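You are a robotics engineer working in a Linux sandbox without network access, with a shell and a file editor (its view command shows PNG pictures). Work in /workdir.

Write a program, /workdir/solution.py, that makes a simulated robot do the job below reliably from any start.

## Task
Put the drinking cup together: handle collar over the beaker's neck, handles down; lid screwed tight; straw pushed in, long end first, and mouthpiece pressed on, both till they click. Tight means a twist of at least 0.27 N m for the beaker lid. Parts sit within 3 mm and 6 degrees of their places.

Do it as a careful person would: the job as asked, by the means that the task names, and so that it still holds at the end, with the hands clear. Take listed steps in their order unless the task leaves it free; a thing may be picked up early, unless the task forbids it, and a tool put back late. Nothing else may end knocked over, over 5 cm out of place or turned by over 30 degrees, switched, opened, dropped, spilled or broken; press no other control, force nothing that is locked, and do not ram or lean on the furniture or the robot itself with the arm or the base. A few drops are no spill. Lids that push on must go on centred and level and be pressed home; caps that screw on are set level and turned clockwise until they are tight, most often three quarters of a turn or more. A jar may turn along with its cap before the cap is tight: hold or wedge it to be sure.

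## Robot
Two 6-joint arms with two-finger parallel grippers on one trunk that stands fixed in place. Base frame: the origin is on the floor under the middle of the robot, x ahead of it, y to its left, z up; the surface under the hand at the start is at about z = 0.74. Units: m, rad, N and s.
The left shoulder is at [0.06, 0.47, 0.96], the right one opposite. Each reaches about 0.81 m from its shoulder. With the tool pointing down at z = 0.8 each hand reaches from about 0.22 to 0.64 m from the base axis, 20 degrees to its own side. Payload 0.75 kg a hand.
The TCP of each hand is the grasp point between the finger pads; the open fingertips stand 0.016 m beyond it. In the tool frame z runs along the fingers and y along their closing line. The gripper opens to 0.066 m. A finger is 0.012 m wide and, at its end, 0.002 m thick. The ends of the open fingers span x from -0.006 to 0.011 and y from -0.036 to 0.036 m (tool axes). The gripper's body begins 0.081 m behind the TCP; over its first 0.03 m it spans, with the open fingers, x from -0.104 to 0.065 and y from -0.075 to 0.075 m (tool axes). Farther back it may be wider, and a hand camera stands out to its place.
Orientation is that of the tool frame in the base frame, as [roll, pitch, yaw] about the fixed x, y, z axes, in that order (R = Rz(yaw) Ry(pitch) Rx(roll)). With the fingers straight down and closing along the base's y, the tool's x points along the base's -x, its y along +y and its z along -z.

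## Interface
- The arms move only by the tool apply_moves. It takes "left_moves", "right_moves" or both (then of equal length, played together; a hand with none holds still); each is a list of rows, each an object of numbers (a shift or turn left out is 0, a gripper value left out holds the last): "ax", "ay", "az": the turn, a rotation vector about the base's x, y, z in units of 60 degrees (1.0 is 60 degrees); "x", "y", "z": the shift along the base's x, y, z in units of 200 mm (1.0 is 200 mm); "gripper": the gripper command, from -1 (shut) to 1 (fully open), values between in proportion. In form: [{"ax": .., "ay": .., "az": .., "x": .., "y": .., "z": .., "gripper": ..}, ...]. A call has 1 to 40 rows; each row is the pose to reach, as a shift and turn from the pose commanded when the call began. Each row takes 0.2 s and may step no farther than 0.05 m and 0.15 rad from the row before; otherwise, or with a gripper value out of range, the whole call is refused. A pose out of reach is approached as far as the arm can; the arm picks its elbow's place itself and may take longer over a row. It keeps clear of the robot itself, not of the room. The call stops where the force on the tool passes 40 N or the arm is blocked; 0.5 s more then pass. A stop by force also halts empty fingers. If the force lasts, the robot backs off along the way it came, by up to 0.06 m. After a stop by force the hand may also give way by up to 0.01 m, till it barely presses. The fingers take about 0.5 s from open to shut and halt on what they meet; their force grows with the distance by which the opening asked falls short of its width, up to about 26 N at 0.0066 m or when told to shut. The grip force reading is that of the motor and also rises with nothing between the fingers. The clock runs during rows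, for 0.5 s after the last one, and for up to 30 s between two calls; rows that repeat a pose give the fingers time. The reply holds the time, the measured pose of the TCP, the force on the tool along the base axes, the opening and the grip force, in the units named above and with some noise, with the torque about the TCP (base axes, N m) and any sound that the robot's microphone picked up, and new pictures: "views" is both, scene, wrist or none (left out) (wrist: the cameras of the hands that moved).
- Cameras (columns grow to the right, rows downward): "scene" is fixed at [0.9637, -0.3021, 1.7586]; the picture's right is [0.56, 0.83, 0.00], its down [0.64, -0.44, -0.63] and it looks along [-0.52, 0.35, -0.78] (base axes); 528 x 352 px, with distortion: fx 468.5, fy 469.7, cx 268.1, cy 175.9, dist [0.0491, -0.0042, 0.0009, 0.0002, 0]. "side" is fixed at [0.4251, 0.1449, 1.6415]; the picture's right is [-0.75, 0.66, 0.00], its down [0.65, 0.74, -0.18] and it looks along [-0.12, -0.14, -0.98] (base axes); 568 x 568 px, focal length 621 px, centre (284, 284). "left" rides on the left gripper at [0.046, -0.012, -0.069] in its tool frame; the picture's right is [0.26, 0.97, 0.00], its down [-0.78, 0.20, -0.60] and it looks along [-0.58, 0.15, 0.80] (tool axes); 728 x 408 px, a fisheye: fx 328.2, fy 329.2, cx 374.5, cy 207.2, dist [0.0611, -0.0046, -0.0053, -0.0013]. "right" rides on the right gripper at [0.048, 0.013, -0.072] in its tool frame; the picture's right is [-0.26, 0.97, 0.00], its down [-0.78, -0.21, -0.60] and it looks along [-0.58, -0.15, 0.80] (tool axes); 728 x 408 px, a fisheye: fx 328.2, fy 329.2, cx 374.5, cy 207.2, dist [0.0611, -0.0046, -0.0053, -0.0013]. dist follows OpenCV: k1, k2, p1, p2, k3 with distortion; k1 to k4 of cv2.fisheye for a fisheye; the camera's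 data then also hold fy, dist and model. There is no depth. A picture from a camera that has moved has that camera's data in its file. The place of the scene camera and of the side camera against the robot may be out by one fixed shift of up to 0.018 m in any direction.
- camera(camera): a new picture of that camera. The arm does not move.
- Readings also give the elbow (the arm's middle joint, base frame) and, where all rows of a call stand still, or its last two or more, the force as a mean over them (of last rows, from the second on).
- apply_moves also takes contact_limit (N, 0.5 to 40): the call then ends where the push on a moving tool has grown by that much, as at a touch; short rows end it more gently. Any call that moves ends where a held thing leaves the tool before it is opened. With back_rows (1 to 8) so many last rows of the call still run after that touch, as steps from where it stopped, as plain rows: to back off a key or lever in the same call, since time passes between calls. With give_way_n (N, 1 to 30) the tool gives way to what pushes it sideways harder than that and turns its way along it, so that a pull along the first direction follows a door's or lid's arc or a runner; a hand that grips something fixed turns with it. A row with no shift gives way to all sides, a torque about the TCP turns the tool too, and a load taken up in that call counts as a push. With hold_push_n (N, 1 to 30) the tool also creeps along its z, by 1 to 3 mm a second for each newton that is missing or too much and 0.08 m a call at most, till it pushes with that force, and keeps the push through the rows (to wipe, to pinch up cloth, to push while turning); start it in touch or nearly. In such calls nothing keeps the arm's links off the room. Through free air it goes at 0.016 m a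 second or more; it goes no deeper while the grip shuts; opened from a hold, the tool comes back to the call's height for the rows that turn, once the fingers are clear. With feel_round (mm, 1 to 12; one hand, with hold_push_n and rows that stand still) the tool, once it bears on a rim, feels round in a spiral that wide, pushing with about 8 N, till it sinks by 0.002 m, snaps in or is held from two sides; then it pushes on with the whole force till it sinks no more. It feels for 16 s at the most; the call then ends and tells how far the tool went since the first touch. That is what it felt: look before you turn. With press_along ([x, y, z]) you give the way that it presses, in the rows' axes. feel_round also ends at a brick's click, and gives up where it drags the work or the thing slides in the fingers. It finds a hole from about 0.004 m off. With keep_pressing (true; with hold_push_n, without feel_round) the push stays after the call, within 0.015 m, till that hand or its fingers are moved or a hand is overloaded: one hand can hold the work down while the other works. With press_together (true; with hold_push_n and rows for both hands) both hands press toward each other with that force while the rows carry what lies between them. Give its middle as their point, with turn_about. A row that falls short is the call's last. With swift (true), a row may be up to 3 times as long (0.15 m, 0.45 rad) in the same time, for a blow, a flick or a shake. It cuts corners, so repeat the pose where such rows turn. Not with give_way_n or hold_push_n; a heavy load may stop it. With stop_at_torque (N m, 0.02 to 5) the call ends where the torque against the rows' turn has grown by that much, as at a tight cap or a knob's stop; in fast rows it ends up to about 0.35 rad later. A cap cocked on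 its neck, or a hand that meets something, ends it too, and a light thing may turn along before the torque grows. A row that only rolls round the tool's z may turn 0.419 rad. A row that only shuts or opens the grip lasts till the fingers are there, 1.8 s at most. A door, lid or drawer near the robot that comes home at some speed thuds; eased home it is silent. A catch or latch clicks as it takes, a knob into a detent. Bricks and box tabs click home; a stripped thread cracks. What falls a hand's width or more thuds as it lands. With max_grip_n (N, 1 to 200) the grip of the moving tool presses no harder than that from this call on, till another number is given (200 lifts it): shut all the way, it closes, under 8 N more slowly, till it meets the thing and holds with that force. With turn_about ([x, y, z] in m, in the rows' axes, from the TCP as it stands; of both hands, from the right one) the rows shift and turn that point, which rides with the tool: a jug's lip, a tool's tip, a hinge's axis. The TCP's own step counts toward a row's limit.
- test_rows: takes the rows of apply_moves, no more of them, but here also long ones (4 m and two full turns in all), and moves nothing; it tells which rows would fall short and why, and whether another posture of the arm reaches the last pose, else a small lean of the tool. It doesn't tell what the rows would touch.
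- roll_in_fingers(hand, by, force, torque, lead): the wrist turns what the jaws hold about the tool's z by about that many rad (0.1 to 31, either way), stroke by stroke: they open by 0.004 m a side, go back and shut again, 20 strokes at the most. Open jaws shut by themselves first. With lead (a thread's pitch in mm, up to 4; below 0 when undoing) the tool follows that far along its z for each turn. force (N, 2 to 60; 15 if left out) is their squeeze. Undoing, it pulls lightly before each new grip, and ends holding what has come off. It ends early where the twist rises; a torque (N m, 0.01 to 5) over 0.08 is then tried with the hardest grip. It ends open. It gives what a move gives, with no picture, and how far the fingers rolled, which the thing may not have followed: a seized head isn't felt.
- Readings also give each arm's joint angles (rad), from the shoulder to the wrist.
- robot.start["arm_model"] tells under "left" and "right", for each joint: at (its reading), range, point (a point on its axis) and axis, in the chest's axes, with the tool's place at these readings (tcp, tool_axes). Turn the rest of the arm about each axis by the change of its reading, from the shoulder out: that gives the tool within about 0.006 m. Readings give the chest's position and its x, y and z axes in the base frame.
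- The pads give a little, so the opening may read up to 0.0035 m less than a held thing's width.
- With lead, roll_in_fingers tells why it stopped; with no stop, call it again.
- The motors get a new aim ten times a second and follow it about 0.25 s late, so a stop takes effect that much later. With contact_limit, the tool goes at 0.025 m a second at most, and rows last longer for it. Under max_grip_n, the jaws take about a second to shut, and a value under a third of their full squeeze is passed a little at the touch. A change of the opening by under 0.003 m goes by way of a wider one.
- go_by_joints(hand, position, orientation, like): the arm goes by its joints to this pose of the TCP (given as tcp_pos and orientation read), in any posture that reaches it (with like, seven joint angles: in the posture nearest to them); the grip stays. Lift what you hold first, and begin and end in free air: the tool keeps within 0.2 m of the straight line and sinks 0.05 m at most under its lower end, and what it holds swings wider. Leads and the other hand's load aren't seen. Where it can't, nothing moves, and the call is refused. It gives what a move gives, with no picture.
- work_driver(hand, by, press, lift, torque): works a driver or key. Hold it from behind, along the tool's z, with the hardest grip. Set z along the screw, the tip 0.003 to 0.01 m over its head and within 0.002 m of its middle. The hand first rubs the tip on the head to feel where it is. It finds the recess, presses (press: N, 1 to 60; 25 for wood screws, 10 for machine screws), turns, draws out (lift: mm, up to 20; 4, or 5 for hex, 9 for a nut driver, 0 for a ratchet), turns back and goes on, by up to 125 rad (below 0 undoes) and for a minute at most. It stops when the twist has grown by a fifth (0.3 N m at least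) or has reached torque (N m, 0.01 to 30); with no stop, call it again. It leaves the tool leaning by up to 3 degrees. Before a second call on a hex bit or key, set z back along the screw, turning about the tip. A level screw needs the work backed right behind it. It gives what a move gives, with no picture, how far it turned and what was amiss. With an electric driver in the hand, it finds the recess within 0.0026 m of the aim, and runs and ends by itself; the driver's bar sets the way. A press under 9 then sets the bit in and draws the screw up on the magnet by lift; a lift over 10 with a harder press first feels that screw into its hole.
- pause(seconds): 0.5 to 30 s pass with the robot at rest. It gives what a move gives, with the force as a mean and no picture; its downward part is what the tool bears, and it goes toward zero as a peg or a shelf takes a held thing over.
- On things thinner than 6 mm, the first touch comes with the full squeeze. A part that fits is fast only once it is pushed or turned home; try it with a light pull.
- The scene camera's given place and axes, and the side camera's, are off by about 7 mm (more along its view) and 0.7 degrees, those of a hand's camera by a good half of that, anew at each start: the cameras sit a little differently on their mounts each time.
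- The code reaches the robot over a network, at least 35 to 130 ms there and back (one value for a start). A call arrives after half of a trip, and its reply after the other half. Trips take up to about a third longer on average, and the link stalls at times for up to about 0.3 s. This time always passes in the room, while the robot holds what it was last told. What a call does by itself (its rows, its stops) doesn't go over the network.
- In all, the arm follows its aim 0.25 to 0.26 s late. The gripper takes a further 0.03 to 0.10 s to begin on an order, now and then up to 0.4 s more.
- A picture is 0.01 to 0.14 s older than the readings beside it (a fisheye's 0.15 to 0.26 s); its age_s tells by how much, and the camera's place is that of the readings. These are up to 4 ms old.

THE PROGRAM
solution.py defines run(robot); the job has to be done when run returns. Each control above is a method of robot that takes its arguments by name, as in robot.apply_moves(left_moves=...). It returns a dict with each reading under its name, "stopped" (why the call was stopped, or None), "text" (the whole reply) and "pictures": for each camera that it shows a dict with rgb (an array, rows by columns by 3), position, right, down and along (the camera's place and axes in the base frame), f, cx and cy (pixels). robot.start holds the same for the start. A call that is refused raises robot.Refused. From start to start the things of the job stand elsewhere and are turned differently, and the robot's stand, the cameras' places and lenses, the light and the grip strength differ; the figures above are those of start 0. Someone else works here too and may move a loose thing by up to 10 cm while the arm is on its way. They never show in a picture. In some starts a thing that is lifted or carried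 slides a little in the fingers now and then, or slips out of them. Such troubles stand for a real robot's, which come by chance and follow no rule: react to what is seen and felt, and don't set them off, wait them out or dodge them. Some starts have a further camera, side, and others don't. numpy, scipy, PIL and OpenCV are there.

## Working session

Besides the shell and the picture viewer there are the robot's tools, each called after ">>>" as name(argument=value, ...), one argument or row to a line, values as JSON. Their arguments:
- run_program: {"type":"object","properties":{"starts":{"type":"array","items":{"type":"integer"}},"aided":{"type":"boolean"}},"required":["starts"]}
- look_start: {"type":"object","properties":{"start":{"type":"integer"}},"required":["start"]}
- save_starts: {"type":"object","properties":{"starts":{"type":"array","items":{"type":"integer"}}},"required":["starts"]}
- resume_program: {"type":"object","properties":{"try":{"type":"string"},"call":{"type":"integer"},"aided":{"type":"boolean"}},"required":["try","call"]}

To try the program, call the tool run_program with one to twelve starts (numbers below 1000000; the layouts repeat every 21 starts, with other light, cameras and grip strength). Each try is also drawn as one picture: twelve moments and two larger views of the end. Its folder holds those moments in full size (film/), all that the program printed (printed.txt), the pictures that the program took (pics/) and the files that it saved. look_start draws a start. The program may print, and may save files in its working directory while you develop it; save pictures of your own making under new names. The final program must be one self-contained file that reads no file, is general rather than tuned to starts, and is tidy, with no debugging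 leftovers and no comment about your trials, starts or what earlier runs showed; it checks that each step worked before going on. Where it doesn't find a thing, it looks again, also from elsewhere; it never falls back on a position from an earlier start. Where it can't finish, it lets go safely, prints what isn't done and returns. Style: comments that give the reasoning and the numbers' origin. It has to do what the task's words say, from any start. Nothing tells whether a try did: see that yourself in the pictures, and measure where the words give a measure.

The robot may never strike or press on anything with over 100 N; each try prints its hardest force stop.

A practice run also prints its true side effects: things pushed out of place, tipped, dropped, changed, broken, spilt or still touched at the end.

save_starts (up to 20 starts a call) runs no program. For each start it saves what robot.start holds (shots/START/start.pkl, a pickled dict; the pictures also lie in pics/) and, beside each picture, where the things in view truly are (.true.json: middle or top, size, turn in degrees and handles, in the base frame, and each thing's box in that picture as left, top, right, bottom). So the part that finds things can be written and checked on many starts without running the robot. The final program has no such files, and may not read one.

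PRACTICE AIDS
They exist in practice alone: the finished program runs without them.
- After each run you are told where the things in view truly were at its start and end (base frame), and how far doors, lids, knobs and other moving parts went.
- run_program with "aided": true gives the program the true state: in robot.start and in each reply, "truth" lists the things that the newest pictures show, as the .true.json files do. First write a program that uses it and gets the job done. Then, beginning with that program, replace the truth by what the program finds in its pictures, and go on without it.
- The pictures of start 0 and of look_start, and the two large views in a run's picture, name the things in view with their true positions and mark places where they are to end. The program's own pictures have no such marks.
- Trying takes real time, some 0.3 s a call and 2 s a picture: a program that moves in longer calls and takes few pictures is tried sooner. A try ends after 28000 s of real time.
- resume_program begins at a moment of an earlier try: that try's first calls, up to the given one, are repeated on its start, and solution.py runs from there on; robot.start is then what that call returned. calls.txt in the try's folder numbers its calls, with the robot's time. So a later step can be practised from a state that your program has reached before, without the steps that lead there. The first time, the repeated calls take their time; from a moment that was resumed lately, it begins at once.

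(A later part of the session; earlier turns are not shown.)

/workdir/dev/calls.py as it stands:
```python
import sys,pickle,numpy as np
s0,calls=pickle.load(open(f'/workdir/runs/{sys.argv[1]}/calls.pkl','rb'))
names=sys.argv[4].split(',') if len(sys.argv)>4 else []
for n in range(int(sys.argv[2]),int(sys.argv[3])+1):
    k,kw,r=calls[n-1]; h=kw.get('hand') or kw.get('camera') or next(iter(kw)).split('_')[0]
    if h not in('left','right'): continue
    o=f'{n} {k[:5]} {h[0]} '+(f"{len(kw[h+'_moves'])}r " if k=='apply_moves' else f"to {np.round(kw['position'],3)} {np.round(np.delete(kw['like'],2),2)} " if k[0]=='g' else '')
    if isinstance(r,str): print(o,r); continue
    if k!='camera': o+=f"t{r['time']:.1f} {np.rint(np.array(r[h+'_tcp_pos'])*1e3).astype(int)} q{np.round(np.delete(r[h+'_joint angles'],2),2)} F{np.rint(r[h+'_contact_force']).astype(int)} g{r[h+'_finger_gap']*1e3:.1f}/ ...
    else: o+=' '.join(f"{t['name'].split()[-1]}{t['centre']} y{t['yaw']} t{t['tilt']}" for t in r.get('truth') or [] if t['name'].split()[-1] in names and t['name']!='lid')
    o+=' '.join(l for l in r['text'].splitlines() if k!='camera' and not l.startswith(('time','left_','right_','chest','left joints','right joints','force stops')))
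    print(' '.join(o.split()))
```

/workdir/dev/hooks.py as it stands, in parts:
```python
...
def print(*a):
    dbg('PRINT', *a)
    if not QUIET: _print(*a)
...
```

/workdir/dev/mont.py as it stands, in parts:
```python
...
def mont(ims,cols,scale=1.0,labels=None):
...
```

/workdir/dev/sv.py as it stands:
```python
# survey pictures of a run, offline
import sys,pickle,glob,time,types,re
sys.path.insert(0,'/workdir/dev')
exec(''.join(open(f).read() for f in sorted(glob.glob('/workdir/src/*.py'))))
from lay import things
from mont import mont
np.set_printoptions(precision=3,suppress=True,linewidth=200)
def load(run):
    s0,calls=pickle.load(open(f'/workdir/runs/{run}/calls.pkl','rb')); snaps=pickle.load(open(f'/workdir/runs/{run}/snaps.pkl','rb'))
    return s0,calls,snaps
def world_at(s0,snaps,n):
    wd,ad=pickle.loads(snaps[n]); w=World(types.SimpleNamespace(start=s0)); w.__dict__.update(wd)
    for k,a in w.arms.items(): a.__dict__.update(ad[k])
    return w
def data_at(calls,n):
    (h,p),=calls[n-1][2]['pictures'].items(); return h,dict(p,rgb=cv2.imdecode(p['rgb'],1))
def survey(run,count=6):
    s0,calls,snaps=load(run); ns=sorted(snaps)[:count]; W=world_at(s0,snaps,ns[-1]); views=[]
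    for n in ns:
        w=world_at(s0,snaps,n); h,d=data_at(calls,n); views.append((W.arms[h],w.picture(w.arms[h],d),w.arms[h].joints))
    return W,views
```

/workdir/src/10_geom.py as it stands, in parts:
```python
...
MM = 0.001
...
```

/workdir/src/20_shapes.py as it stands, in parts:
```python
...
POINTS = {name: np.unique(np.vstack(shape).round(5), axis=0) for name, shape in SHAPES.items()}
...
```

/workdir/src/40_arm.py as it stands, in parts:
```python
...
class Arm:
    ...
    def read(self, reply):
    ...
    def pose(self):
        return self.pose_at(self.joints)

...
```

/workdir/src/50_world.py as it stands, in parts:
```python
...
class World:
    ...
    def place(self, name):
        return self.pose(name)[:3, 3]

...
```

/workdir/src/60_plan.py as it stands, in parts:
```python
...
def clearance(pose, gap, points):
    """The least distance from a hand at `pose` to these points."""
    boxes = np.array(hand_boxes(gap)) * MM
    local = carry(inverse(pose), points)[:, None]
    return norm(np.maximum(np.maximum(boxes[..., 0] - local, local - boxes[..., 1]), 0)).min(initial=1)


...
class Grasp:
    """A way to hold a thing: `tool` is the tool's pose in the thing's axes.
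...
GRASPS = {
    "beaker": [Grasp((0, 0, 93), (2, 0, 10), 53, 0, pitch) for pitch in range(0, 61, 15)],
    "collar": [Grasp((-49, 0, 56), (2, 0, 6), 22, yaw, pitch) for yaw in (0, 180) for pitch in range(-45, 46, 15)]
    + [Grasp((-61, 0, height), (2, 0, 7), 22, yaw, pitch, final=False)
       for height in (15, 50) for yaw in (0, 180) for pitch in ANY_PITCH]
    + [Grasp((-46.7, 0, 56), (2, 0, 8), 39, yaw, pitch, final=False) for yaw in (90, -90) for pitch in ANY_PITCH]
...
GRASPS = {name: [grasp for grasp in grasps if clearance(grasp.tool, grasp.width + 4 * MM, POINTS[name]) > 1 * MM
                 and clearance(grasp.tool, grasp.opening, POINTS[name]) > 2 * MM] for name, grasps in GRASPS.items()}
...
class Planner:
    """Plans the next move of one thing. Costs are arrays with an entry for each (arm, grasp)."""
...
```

```bash
cd /workdir && grep -v 'stops so far' runs/017_start11/log.txt | awk -F'[[ ]' '$2>=336' | cut -c1-210 | head -70; python3 dev/calls.py 017_start11 343 350 mouthpiece
```

```text
[336 442s] PRINT Setback: dropped
[336 442s] > recover
[340 447s] > find mouthpiece
[340 447s] > watch right 
[342 449s] look r bea 23/23[10 1 0] col 60/60[10 2 1] lid 17/18[10 2 0] hol 77/77[10 1 -4] str 27/29[11 0 0] mou 25/25[10 2 0] 0.5s
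[342 449s] > take mouthpiece right c2.4 p20 w15
[345 457s] look r col 103/106[11 3 1] hol 120/120[10 1 -4] mou 68/68[11 2 0] 0.2s
[347 459s] look r col 107/112[12 4 0] hol 123/124[11 3 -4] mou 78/78[12 4 0] 0.2s
[349 461s] PRINT Setback: the fingers didn't get round the mouthpiece
[349 461s] > recover
[352 465s] > take mouthpiece right c1.8 p30 w15
[354 467s] look r bea 38/41[12 4 0] col 86/93[12 4 0] hol 94/99[11 5 -4] mou 67/67[12 4 0] 0.4s
[356 469s] look r bea 14/14[11 5 0] col 73/82[12 6 0] hol 102/110[11 3 -4] mou 72/81[11 4 0] 0.2s
[358 472s] PRINT Setback: the fingers didn't get round the mouthpiece
[358 472s] > recover
[361 475s] > take mouthpiece right c1.8 p30 w15
[363 478s] look r bea 38/40[11 3 0] col 88/92[12 4 -1] hol 96/99[11 4 -4] mou 70/70[12 4 0] 0.2s
[365 479s] look r bea 10/10[12 7 0] col 61/80[13 8 -2] hol 98/108[11 3 -4] mou 55/84[11 4 0] 0.4s
[367 482s] PRINT Setback: the fingers didn't get round the mouthpiece
[367 482s] > recover
[370 486s] > take mouthpiece right c1.7 p30 w15
[372 488s] look r bea 33/39[11 3 0] col 87/90[11 4 -2] hol 104/105[10 3 -4] mou 68/68[11 3 0] 0.2s
[374 490s] look r bea 19/19[10 3 0] col 69/79[11 4 -2] hol 117/119[10 2 -4] mou 80/80[10 3 0] 0.2s
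[376 493s] PRINT Setback: the fingers didn't get round the mouthpiece
[376 493s] > recover
[379 496s] > take mouthpiece right c1.7 p30 w15
[381 499s] look r bea 34/37[10 2 0] col 89/89[11 4 -2] hol 103/104[10 2 -4] mou 71/71[10 3 0] 0.2s
[383 500s] look r bea 22/22[10 2 0] col 74/81[11 4 -2] hol 116/117[10 3 -4] mou 86/86[10 3 0] 0.2s
[385 503s] PRINT Setback: the fingers didn't get round the mouthpiece
[385 503s] > recover
[388 506s] > take mouthpiece right c1.7 p30 w15
[390 509s] look r bea 37/47[12 1 0] col 93/95[11 3 -6] hol 81/97[9 3 -4] mou 72/72[11 3 0] 0.5s
[392 511s] look r bea 18/18[11 3 0] col 64/80[12 6 -5] hol 120/121[10 2 -4] mou 88/88[11 3 0] 0.2s
[394 514s] PRINT Setback: the fingers didn't get round the mouthpiece
[394 514s] > recover
[397 517s] > take collar left c0.3 p15 w22
[397 517s] > park right
[401 527s] look l bea 34/39[10 3 0] col 147/150[12 3 -1] lid 85/86[10 3 0] hol 11/11[10 3 -4] str 66/66[11 2 0] 0.2s
[403 529s] look l bea 23/31[10 3 0] col 162/168[11 2 -1] lid 94/95[10 2 0] hol 3/3[10 4 -4] str 73/75[10 2 0]t0/1 0.6s
[406 532s] look l col 186/211[12 3 0] lid 103/103[10 3 0] str 53/54[10 3 0]t0/1 0.7s
[411 538s] look l hol 22/26[10 3 -4] MISSING {'collar', 'straw', 'beaker'} 2.3s
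[411 538s] PRINT Setback: the collar isn't in the fingers as it was
[411 538s] > recover
[414 543s] > put_aside collar
[414 543s] > set_down collar 
[416 546s] look l hol 94/94[10 3 -4] mou 31/31[10 3 0] MISSING {'collar', 'straw', 'beaker'} 1.4s
[416 546s] PRINT Setback: the collar isn't in the fingers as it was
[416 546s] > park left
[417 553s] > park right
[418 554s] PRINT Not done: the collar isn't fitted.
[418 554s] PRINT Not done: the straw isn't fitted.
[418 554s] PRINT Not done: the mouthpiece isn't fitted.
343 apply r 23r t456.0 [328 -34 803] q[0.89 0.77 1.3 0.37 1.15 1.46] F[-1 -2 3] g23.8/0
344 apply r 2r t457.1 [326 -35 801] q[0.89 0.78 1.3 0.37 1.15 1.46] F[-6 -6 2] g34.9/0
345 camer r mouthpiece[0.322, -0.019, 0.754] y-69.0 t0
346 apply r 4r t458.7 [329 -31 785] q[0.89 0.81 1.29 0.38 1.12 1.44] F[-2 -4 3] g34.9/0
347 camer r mouthpiece[0.322, -0.019, 0.754] y-69.0 t0
348 apply r 2r t459.9 [330 -29 777] q[0.89 0.84 1.26 0.39 1.11 1.42] F[-6 -8 1] g34.9/0
349 apply r 5r t461.4 [330 -26 770] q[0.89 0.85 1.27 0.4 1.09 1.42] F[-3 -3 15] g35.0/0
350 go_by l to [0.292 0.304 1.027] [ 0.61 -0.34 2.04 0.02 1.29 0.03] t462.2 [ 291 304 1021] q[ 0.61 -0.33 2.04 0.02 1.29 0.03] F[ 2 -1 -1] g27.6/0
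```

```bash
cd /workdir && cat dev/mont.py; ls runs/017_start11/film; python3 - <<'E'
import cv2,sys,glob
sys.path.insert(0,'dev')
from mont import mont
f=sorted(glob.glob('runs/017_start11/film/*'))
a=cv2.imread(f[10]); print(a.shape)
ims=[cv2.imread('runs/017_start11/ov/0347_right.jpg'),cv2.imread('runs/017_start11/ov/0392_right.jpg'),cv2.imread('runs/017_start11/ov/0342_right.jpg'),a]
cv2.imwrite('/tmp/a.png',mont(ims,2,1,['347','392','342','film']))
E
```

```text
import sys,cv2,numpy as np
def mont(ims,cols,scale=1.0,labels=None):
    ims=[cv2.imread(i) if isinstance(i,str) else i for i in ims]
    ims=[cv2.resize(i,None,fx=scale,fy=scale,interpolation=cv2.INTER_AREA if scale<1 else cv2.INTER_CUBIC) for i in ims]
    h=max(i.shape[0] for i in ims); w=max(i.shape[1] for i in ims)
    rows=(len(ims)+cols-1)//cols
    M=np.zeros((rows*h,cols*w,3),np.uint8)
    for k,i in enumerate(ims):
        r,c=divmod(k,cols); M[r*h:r*h+i.shape[0],c*w:c*w+i.shape[1]]=i
        if labels: cv2.putText(M,str(labels[k]),(c*w+4,r*h+14),0,0.45,(0,255,255),1)
    return M
if __name__=='__main__':
    out,cols,sc=sys.argv[1],int(sys.argv[2]),float(sys.argv[3])
    fs=sys.argv[4:]
    cv2.imwrite(out,mont(fs,cols,sc,['/'.join(f.split('/')[-3::2]) for f in fs]))
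00_0s.png
01_38s.png
02_66s.png
03_92s.png
04_120s.png
05_152s.png
06_193s.png
07_240s.png
08_301s.png
09_375s.png
10_463s.png
11_554s.png
(400, 640, 3)
```

View /tmp/a.png

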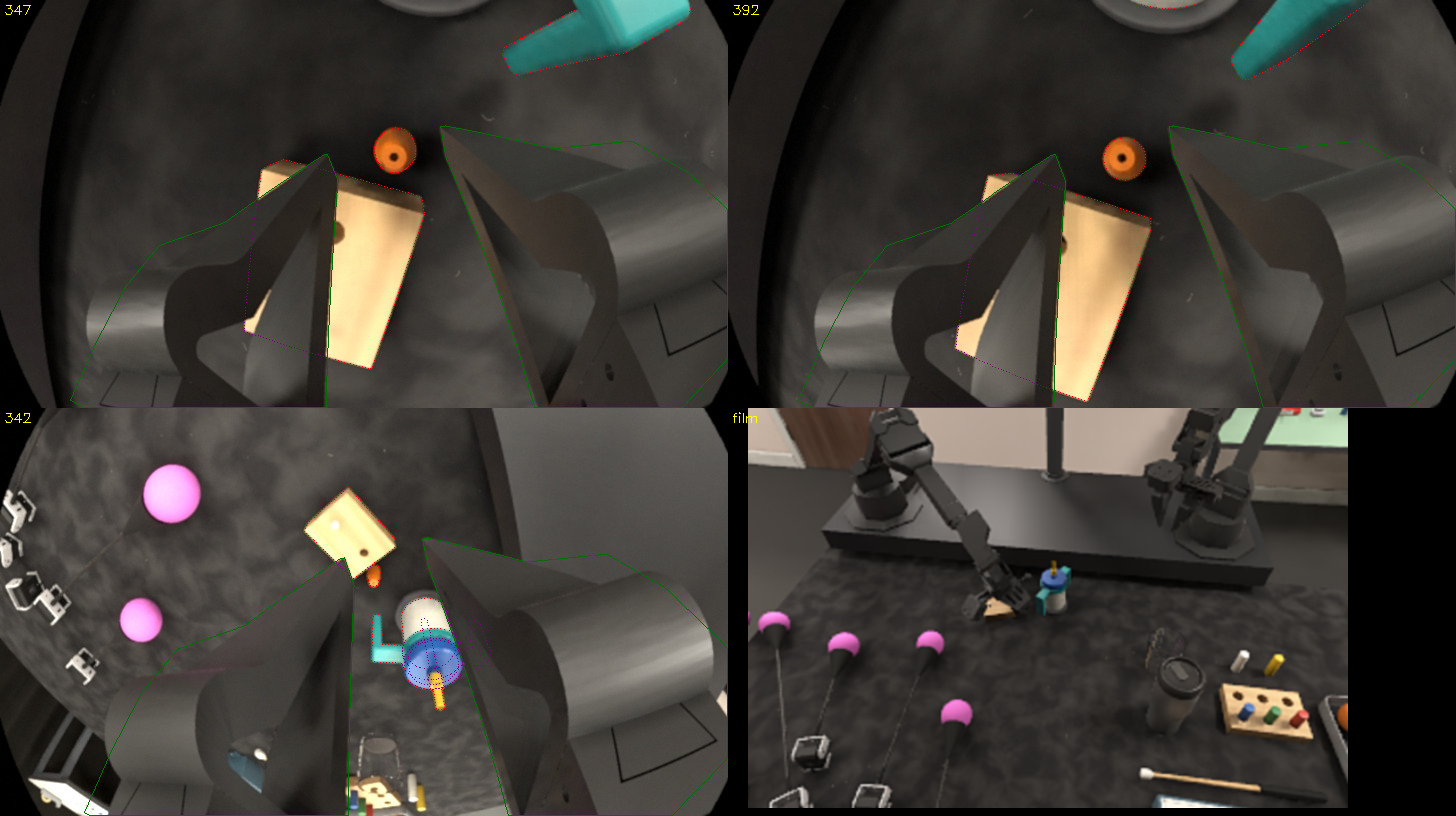

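```bash
cd /workdir && export OMP_NUM_THREADS=1 && cat > /tmp/d1.py <<'E'
exec(open('/workdir/dev/sv.py').read())
s0,calls,snaps=load('017_start3'); w=world_at(s0,snaps,63)
print(w.pose('collar'), w.place('beaker'), w.place('holder'), w.place('lid'))
t0=time.time(); P=Planner(w,'collar'); print(time.time()-t0)
for i in np.argsort(P.taking)[:12]:
    a,g=P.holds[i]; print(a.name, round(P.taking[i],1), g.width, (g.tool[:3,3]*1e3).round(), g.tool[:3,2].round(2), g.cost)
from collections import defaultdict
D=defaultdict(list)
for g in GRASPS['collar']: D[round(g.width*1e3),g.cost<np.inf,round(g.tool[0,1]),round(g.tool[1,1])].append(round(np.degrees(np.arctan2(g.tool[0,2]+g.tool[1,2],-g.tool[2,2]))))
for k,v in D.items(): print(k,v)
for p in (0,15,30,45):
    g=Grasp((-46.7, 0, 56), (2, 0, 8), 39, 90, p); print(p,clearance(g.tool,g.width+4*MM,POINTS['collar']),clearance(g.tool,g.opening,POINTS['collar']))
E
python3 /tmp/d1.py
```

```text
[[-0.003  0.423 -0.906  0.309]
 [-1.    -0.001  0.003  0.179]
 [-0.     0.906  0.423  0.75 ]
 [ 0.     0.     0.     1.   ]] [0.39  0.119 0.74 ] [ 0.353 -0.014  0.74 ] [0.493 0.184 0.74 ]
0.06911945343017578
left 0.2 0.01 [-61.   8.  28.] [-0. -1. -0.] inf
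left 2.6 0.01 [-61.   8.  30.] [ 0.   -0.97  0.26] inf
left 4.3 0.01 [-61.   7.  26.] [-0.   -0.97  0.26] inf
left inf 0.022 [-46.   0.  61.] [-0.26  0.   -0.97] 0.16666666666666666
left inf 0.022 [-52.   0.  62.] [ 0.71  0.   -0.71] 0.5
left inf 0.022 [-47.   0.  62.] [ 0.  0. -1.] 0.0
left inf 0.022 [-49.   0.  62.] [ 0.26  0.   -0.97] 0.16666666666666666
left inf 0.022 [-50.   0.  62.] [ 0.5   0.   -0.87] 0.3333333333333333
left inf 0.022 [-51.   0.  62.] [-0.  0. -1.] 1.0
left inf 0.022 [-49.   0.  62.] [-0.26  0.   -0.97] 1.1666666666666667
left inf 0.022 [-61.   0.   8.] [-0.26  0.    0.97] inf
left inf 0.022 [-59.   0.   8.] [-0.5   0.    0.87] inf
(22, True, 0, 1) [-15, 0, 15, 30, 45]
(22, True, 0, -1) [45, 30, 15, 0, -15]
(22, False, 0, 1) [-165, -150, -135, 0, 15, 30, 45, 60, 75, 90, 105, 120, 135, 150, 165, 180, -165, -150, -30, -15, 0, 15, 30, 45, 60, 75, 90, 105, 120, 135, 150, 165, 180]
(22, False, 0, -1) [165, 150, 135, 120, 105, 90, 75, 60, 45, 30, 15, 0, -150, -165, 180, 165, 150, 135, 120, 105, 90, 75, 60, 45, 30, 15, 0, -15, -30, -165, 180]
(39, False, -1, 0) [0, 15, 180]
(39, False, 1, 0) [0, -15, 180]
(10, False, -1, 0) [-165, -150, -135, -120, -105, -90, 105, 120, 135, 150, 165, 180]
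(10, False, 1, 0) [165, 150, 135, 120, 105, 90, -105, -120, -135, -150, -165, 180]
0 0.0012742895442359285 0.007159748932479614
15 0.0011660651541201324 0.006988654965438307
30 0.0 0.003561303993349672
45 0.0 0.0
```

```bash
cd /workdir && grep -v 'stops so far' runs/017_start18/log.txt | awk -F'[[ ]' '$2>=58 && $2<=98' | cut -c1-260; python3 dev/calls.py 017_start18 60 96 collar,beaker | cut -c1-200
```

```text
[58 82s] look l bea 47/57[-1 0 0] col 157/159[-2 -1 -1]t1/1 hol 35/40[-1 -1 -4] str 0/2[-2 -1 0] 0.4s
[58 82s] < take gap 20.80 lean 0.54
[58 82s] > fit collar left 
[58 82s] > park right
[60 89s] PRINT DROP collar 11 11 [393.7 -28.8 808. ]
[62 91s] PRINT Setback: dropped
[62 91s] > recover
[66 96s] > find collar
[66 96s] > watch right 
[66 96s] > park left
[69 102s] look r bea 67/110[-1 0 0] hol 37/37[-1 0 -4] mou 27/28[-1 0 0] MISSING {'collar'} 2.6s
[69 102s] > watch left 
[69 102s] > park right
[72 111s] look l bea 46/51[-2 0 0] col 52/92[-7 -6 -14]t32/6 lid 100/100[-3 -1 0] hol 20/21[-1 0 -4] str 59/59[-2 0 0] mou 21/21[-2 0 1] 1.7s
[72 111s] > take collar left c1.1 p0 w22
[75 117s] look l bea 79/79[-1 0 0] col 183/277[-2 -2 -1]t32/31 hol 33/33[-1 -1 -4] str 85/87[-2 -1 0] mou 26/28[-1 -1 0] 0.7s
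[75 117s] PRINT Setback: the collar isn't where it was
[75 117s] > recover
[78 121s] > to_table 
[78 121s] > take collar right c1.6 p0 w39
[78 121s] > park left
[82 146s] look r bea 32/40[-1 0 0] col 301/310[-1 -1 -1]t32/32 lid 39/39[-3 -1 0] hol 50/50[-1 -1 -4] str 41/41[-2 -1 0] mou 27/29[-1 -1 0] 0.3s
[84 148s] look r bea 41/70[-1 0 0] col 311/330[-1 -1 0]t32/32 lid 51/51[-3 -1 0] hol 44/44[-1 -1 -4] str 21/21[-1 -1 0] mou 21/21[-1 -1 1] 0.8s
[87 151s] look r bea 96/120[-1 0 0] col 317/344[-1 0 0]t32/33 lid 83/84[-3 0 0] hol 49/49[0 0 -4] mou 9/9[0 -1 0] 0.3s
[90 160s] look r col 298/330[-2 0 0]t29/29 lid 49/49[-3 0 0] hol 48/52[0 -1 -4] mou 8/8[0 -1 0] MISSING {'beaker'} 0.9s
[90 160s] < take gap 42.60 lean 29.21
[90 160s] > find beaker
[90 160s] > watch left 
[90 160s] > park right
[93 169s] look l lid 99/101[-3 -1 0] hol 52/52[-1 -1 -4] str 60/61[-1 -1 0] mou 20/20[-1 -1 0] MISSING {'beaker'} 0.6s
[94 169s] > watch left 
[96 179s]   TEXT apply_moves left hand out of reach, approached as far as the arm can: row 17 (row 17: the arm would meet the robot's body; short by 0.009 m and 0.017 rad)
[96 179s] PRINT Setback: the left hand fell short: out of reach
[96 179s] > recover
[98 181s] > find beaker
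[98 181s] > watch left 
60 apply l 13r t89.2 [383 20 870] q[ 0.87 0.53 1.55 0.38 0.64 -0.66] F[0 0 2] g20.8/31
61 apply l 1r t90.2 [383 20 870] q[ 0.87 0.53 1.55 0.38 0.64 -0.66] F[0 1 3] g26.0/0
62 apply l 2r t91.3 [383 20 870] q[ 0.87 0.53 1.55 0.38 0.64 -0.66] F[0 0 2] g0.0/24
63 go_by l to [0.385 0.017 0.884] [ 0.87 0.51 1.54 0.38 0.63 -0.66] t92.1 [382 20 869] q[ 0.87 0.53 1.55 0.38 0.64 -0.66] F[ 0 0 -2] g0.0/25
64 apply l 2r t93.2 [383 19 870] q[ 0.87 0.53 1.55 0.38 0.63 -0.67] F[ 5 -5 0] g23.9/0
65 apply l 5r t94.8 [383 18 902] q[ 0.87 0.48 1.51 0.35 0.71 -0.63] F[ 0 -1 -4] g23.9/0
66 go_by r to [ 0.298 -0.295 1.029] [ 0.59 -0.35 2.05 0.06 1.22 -0. ] t95.6 [ 296 -296 1022] q[ 0.6 -0.34 2.06 0.06 1.22 0. ] F[ 2 1 -1] g24.2/0
67 apply l 15r t99.2 [ 303 301 1020] q[ 0.62 -0.32 2.04 -0.02 1.23 0.08] F[ 6 -4 1] g23.9/0
68 apply r 11r t102.0 [ 279 -116 997] q[0.99 0.19 1.54 0.06 1.4 0.09] F[-3 -6 -2] g24.2/0
69 camer r beaker[0.399, -0.027, 0.789] y-102.0 t0 collar[0.406, -0.023, 0.815] y105.0 t32
70 apply r 11r t107.6 [ 296 -298 1022] q[ 0.59 -0.34 2.06 0.07 1.22 -0.02] F[6 5 4] g24.2/0
71 apply l 13r t110.7 [ 283 71 1002] q[ 1.07 0.35 1.29 -0.02 1.51 0.16] F[-3 6 -1] g23.9/0
72 camer l beaker[0.399, -0.027, 0.789] y-102.0 t0 collar[0.406, -0.023, 0.815] y105.0 t32
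73 apply l 10r t116.0 [389 15 877] q[ 0.99 0.87 0.81 -0.12 1.48 -0.28] F[ 0 -1 3] g23.9/0
74 apply l 2r t117.2 [389 16 874] q[ 0.99 0.87 0.82 -0.13 1.48 -0.28] F[-6 10 -1] g42.3/0
75 camer l beaker[0.399, -0.027, 0.789] y-102.0 t0 collar[0.406, -0.023, 0.815] y105.0 t32
76 go_by l to [0.391 0.013 0.888] [ 0.99 0.85 0.81 -0.12 1.48 -0.28] t118.7 [389 16 873] q[ 0.99 0.87 0.82 -0.12 1.48 -0.28] F[ 7 -10 0] g42.3/0
77 apply l 5r t120.2 [389 16 901] q[ 0.99 0.86 0.75 -0.12 1.56 -0.29] F[ 2 -3 -4] g42.3/0
78 go_by r to [ 0.297 -0.297 1.028] [ 0.59 -0.36 2.06 0.07 1.22 -0.02] t121.0 [ 296 -298 1022] q[ 0.59 -0.35 2.07 0.07 1.22 -0.02] F[4 2 0] g24.2/0
79 apply l 19r t141.5 [ 302 298 1019] q[ 0.63 -0.31 2.04 -0.02 1.23 0.09] F[ 6 -4 2] g42.3/0
80 apply r 16r t145.2 [376 8 893] q[ 1.08 0.56 1.42 -0.39 0.74 1.13] F[-2 -4 3] g24.2/0
81 apply r 2r t146.4 [376 8 892] q[ 1.08 0.56 1.42 -0.39 0.74 1.13] F[-4 -7 0] g59.0/0
82 camer r beaker[0.399, -0.027, 0.789] y-102.0 t0 collar[0.406, -0.023, 0.815] y105.0 t32
83 apply r 3r t147.9 [377 11 877] q[ 1.08 0.58 1.43 -0.44 0.7 1.19] F[2 2 4] g59.0/0
84 camer r beaker[0.399, -0.027, 0.789] y-102.0 t0 collar[0.406, -0.023, 0.815] y105.0 t32
85 apply r 2r t149.8 [377 12 870] q[ 1.08 0.6 1.44 -0.45 0.68 1.2 ] F[1 1 4] g59.0/0
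86 apply r 5r t151.3 [378 11 851] q[ 1.08 0.63 1.46 -0.48 0.64 1.25] F[1 1 3] g59.0/0
87 camer r beaker[0.399, -0.027, 0.789] y-102.0 t0 collar[0.406, -0.023, 0.815] y105.0 t32
88 apply r 2r t157.4 [379 10 850] q[ 1.08 0.63 1.46 -0.49 0.64 1.24] F[ 0 -1 5] g42.6/30
89 apply r 8r t159.6 [376 10 884] q[ 1.09 0.57 1.43 -0.43 0.72 1.18] F[ 0 0 -9] g42.6/31
90 camer r beaker[0.391, -0.028, 0.823] y-111.0 t1 collar[0.399, -0.026, 0.849] y101.0 t29
91 apply r 23r t165.9 [ 297 -299 1017] q[ 0.59 -0.34 2.07 0.06 1.21 -0. ] F[ 2 0 -7] g42.6/31
92 apply l 13r t169.0 [ 288 71 1000] q[ 1.06 0.36 1.28 -0.02 1.5 0.16] F[-1 2 1] g42.3/0
93 camer l beaker[0.315, -0.352, 0.963] y-88.0 t22 collar[0.327, -0.341, 0.985] y122.0 t9
95 apply l 24r t175.4 [276 530 980] q[-0.3 -0.31 2.17 0.04 1.42 -1.42] F[5 2 0] g42.3/0
96 apply l 19r t179.4 [ 92 529 967] q[-1.31 -0.85 2.56 0.08 1.66 -2.56] F[1 4 2] g42.3/0 left hand out of reach, approached as far as the arm can: row 17 (row 17: the arm would meet the robot's body; 
```

```bash
cd /workdir && grep -vE 'stops so far|recover|> watch' runs/017_start2/log.txt | awk -F'[[ ]' '$2>=210 && $2<=300' | sed -E 's/ (bea|col|lid|hol|mou) [0-9]+\/[0-9]+(\[[^]]*\])?(t[0-9]+\/[0-9]+)?//g' | cut -c1-200; python3 dev/calls.py 017_start2 215 275 straw | grep straw | cut -c1-100 | head -4;  grep -vE 'stops so far|recover|> watch' runs/017_start9/log.txt | awk -F'[[ ]' '$2>=335' | sed -E 's/ (bea|col|lid|hol|mou) [0-9]+\/[0-9]+(\[[^]]*\])?(t[0-9]+\/[0-9]+)?//g' | cut -c1-200 | head -20; python3 dev/calls.py 017_start9 340 350 straw,beaker | grep straw | cut -c1-140 | head -2; grep -vE 'stops so far|recover|> watch' runs/017_start9/log.txt | awk -F'[[ ]' '$2>=40 && $2<=180' | sed -E 's/ (bea|str|hol|mou) [0-9]+\/[0-9]+(\[[^]]*\])?(t[0-9]+\/[0-9]+)?//g' | cut -c1-120
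```

```text
[210 292s] PRINT DROP straw 9 9 [405.7 206.7 871.3]
[211 293s]   TEXT apply_moves heard: thud
[212 295s] PRINT Setback: dropped
[215 298s] > find straw
[217 302s] look l MISSING {'straw'} 0.5s
[220 304s] look l MISSING {'straw'} 0.6s
[223 307s] look l MISSING {'straw'} 0.5s
[225 311s] look l MISSING {'straw'} 0.8s
[225 311s] > park left
[228 318s] look r MISSING {'straw'} 0.3s
[230 321s] look r str 1/10[-27 -57 18] 0.4s
[230 321s] > press_again straw
[233 326s] look l MISSING {'straw'} 0.8s
[233 326s] PRINT Setback: the straw isn't where it was
[235 329s] > find straw
[237 331s] look l MISSING {'straw'} 0.5s
[239 335s] look r str 25/35[-22 -51 23]t0/6 0.9s
[239 335s] > take straw left c0.2 p0 w8
[239 335s] > park right
[242 344s] look l MISSING {'straw'} 0.6s
[242 344s] PRINT Setback: the straw isn't where it was
[244 347s] > find straw
[246 351s] look l MISSING {'straw'} 0.6s
[248 355s] look r str 27/35[-23 -51 24]t0/4 0.6s
[248 355s] > take straw left c0.2 p0 w8
[248 355s] > park right
[251 365s] look l MISSING {'straw'} 0.7s
[251 365s] PRINT Setback: the straw isn't where it was
[253 367s] > find straw
[255 372s] look l MISSING {'straw'} 0.5s
[259 375s] look l MISSING {'straw'} 0.3s
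[261 378s] look l MISSING {'straw'} 0.8s
[261 378s] > park left
[264 386s] look r str 19/30[-25 -41 23]t0/11 0.6s
[264 386s] > take straw left c0.3 p0 w8
[264 386s] > park right
[267 395s] look l MISSING {'straw'} 0.8s
[267 395s] PRINT Setback: the straw isn't where it was
[269 398s] > find straw
[271 401s] look l MISSING {'straw'} 0.5s
[275 404s] look l MISSING {'straw'} 0.2s
[277 408s] look l str 78/78[-11 1 6]t0/1 0.6s
[277 408s] > take straw left c0.1 p0 w8
[279 413s] look l str 89/89[-8 2 2] 0.2s
[281 415s] look l str 103/103[-8 3 1] 0.2s
[284 418s] look l str 132/138[-8 3 0] 0.2s
[288 423s] look l str 72/72[-8 4 0] 0.3s
[288 423s] < take gap 6.40 lean 0.14
[288 423s] > fit straw left 
[292 430s] look lr str 165/168[-7 2 0] 0.5s
[293 432s] > enter straw left
[295 432s] look lr str 137/152[-8 4 0] 0.5s
217 camer l straw[0.414, 0.206, 0.806] y-64.0 t0
220 camer l straw[0.414, 0.206, 0.806] y-64.0 t0
223 camer l straw[0.414, 0.206, 0.806] y-64.0 t0
225 camer l straw[0.414, 0.206, 0.806] y-64.0 t0
[335 482s] PRINT DROP straw 5 7 [237.6 24.1 783.5]
[337 484s] PRINT Setback: dropped
[340 487s] > find straw
[342 490s] look l MISSING {'straw'} 0.8s
[344 495s] look r MISSING {'straw'} 0.3s
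[347 497s] look l str 30/30[0 -61 -60]t0/88 1.4s
[347 497s] > to_table 
[347 497s] PRINT Setback: no hand can take the straw as it lies
[349 506s] > find straw
[351 509s] look l MISSING {'straw'} 1.7s
[353 512s] look r MISSING {'straw'} 0.7s
[356 516s] look l str 28/28[0 -61 -60]t0/88 1.2s
[356 516s] > to_table 
[356 516s] PRINT Setback: no hand can take the straw as it lies
[358 524s] > find straw
[360 527s] look l MISSING {'straw'} 1.4s
[362 530s] look r str 22/39[-6 -60 19]t0/4 0.5s
[362 530s] > take straw right c0.1 p0 w8
[365 536s] look r MISSING {'straw'} 0.9s
[365 536s] PRINT Setback: the straw isn't where it was
342 camer l beaker[0.257, -0.047, 0.789] y-92.0 t0 straw[0.243, 0.022, 0.806] y-57.0 t0
344 camer r beaker[0.257, -0.047, 0.789] y-92.0 t0 straw[0.243, 0.022, 0.806] y-57.0 t0
[40 61s] > find collar
[40 61s] > park left
[44 72s] look r col 165/168[-4 0 0]t65/65 lid 51/51[-10 -13 0]t0/180 2.3s
[44 72s] > to_table 
[44 72s] > take collar right c5.2 p15 w39
[48 94s] look r col 261/269[-3 0 0]t65/65 0.7s
[50 96s] look r col 334/347[-2 0 0]t65/65 0.6s
[54 101s] look r col 343/382[-4 1 0]t65/65 MISSING {'beaker'} 0.7s
[60 108s] look r col 331/363[-4 0 0]t65/65 0.7s
[60 108s] < take gap 38.70 lean 64.56
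[60 108s] > to_table 
[60 108s] > set_down collar 
[63 128s] look r col 348/362[-5 4 6]t1/0 lid 62/81[-7 -13 0]t0/180 MISSING {'beaker'} 0.9s
[71 138s] look r col 293/296[-7 4 0] lid 63/80[-9 -12 0]t0/180 0.3s
[71 138s] > take collar left c0.1 p0 w22
[71 138s] > park right
[75 148s] look l col 238/239[-5 2 0] 2.4s
[75 148s] PRINT Setback: the collar isn't where it was
[78 154s] > take collar left c0.4 p15 w22
[80 157s] look l col 344/346[-6 0 0] lid 70/114[-10 -11 0]t0/180 0.3s
[82 158s] look l col 364/365[-6 0 0] lid 70/117[-10 -12 0]t0/180 0.4s
[85 162s] look l col 363/373[-6 1 0] lid 73/118[-11 -13 0]t0/180 0.4s
[88 165s] look l col 224/226[-6 0 0]t12/11 lid 85/114[-9 -9 0]t0/180 0.4s
[88 165s] < take gap 20.70 lean 11.40
[88 165s] > fit collar left 
[89 168s]   TEXT apply_moves stopped in row 5 (left hand): the held thing left the tool; the commanded pose is now the m
[89 168s] PRINT Setback: the left hand fell short: stopped in row 5 (left hand): the held thing left the tool; the comma
[93 172s] > find collar
[95 175s] look l col 139/143[-7 0 0] lid 84/89[-9 -3 0]t0/180 1.3s
[95 175s] > take collar right c0.1 p0 w22
[95 175s] > park left
[99 185s] look r col 300/302[-6 2 0] lid 35/45[-13 -10 0]t0/180 0.1s
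[101 186s] look r col 337/339[-6 2 0] lid 29/40[-13 -10 0]t0/180 0.3s
[104 190s] look r col 383/391[-7 2 0] lid 17/21[-14 -12 0]t0/180 0.1s
[108 194s] look r col 217/221[-6 1 1] lid 85/87[-12 -5 0]t0/180 0.1s
[108 194s] < take gap 21.00 lean 0.28
[108 194s] > fit collar right 
[112 203s] look lr col 309/316[-7 4 1]t7/6 lid 80/80[-12 0 0]t0/180 0.7s
[113 205s] > enter collar right
[115 205s] look lr col 281/283[-8 2 -1]t1/0 lid 50/50[-10 0 0]t0/180 0.6s
[121 210s] look lr col 280/286[-6 3 1]t1/0 lid 54/58[-9 0 0]t0/180 0.8s
[129 216s] look lr col 289/290[-6 3 1]t1/0 lid 63/63[-9 0 0]t0/180 0.9s
[135 221s] look lr col 275/286[-5 3 1]t1/0 lid 64/64[-8 0 0]t0/180 0.9s
[138 225s] look lr col 245/250[-5 3 0]t2/0 lid 81/85[-8 0 0]t0/180 0.6s
[138 225s] < enter True col[263. -47.] y-119 t2 z35
[139 227s] > leave collar right 
[144 231s] look lr col 269/275[-5 3 1]t0/1 lid 84/85[-7 0 0]t0/180 0.6s
[144 231s] < leave [0.4 -0. 23. ] 1.08 col[263. -47.] y-119 t0 z22 bea[263. -46.] y-77 t0 z0
[144 231s] > to_table 
[144 231s] > take lid left c7.6 p135 w62
[147 238s] look l col 66/81[-5 4 0] lid 155/158[-4 0 0] 0.8s
[147 238s] PRINT Setback: the lid isn't where it was
[151 244s] > take lid left c0.1 p0 w62
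[153 247s] look l col 11/11[-5 4 0]t0/1 lid 258/264[-4 -1 0] 0.1s
[155 249s] look l lid 275/279[-5 -1 0] 0.1s
[159 252s] look l lid 302/327[-5 -1 0] 0.1s
[162 256s] look l lid 305/310[-4 -1 0] 0.1s
[162 256s] < take gap 61.10 lean 0.63
[162 256s] > fit lid left 
[162 256s] > park right
[164 262s] PRINT DROP lid 7 16 [401.5 94.4 777.4]
[166 264s] PRINT Setback: dropped
[170 269s] > find lid
[172 273s] look l col 45/47[-6 1 0] lid 83/85[-10 3 0]t0/180 0.6s
[172 273s] > to_table 
[172 273s] > take lid left c7.5 p135 w62
[176 285s] look l col 97/115[-5 1 -1] lid 185/187[-4 1 0] 1.1s
[176 285s] PRINT Setback: the lid isn't where it was
[179 289s] > take lid left c0.1 p0 w62
```

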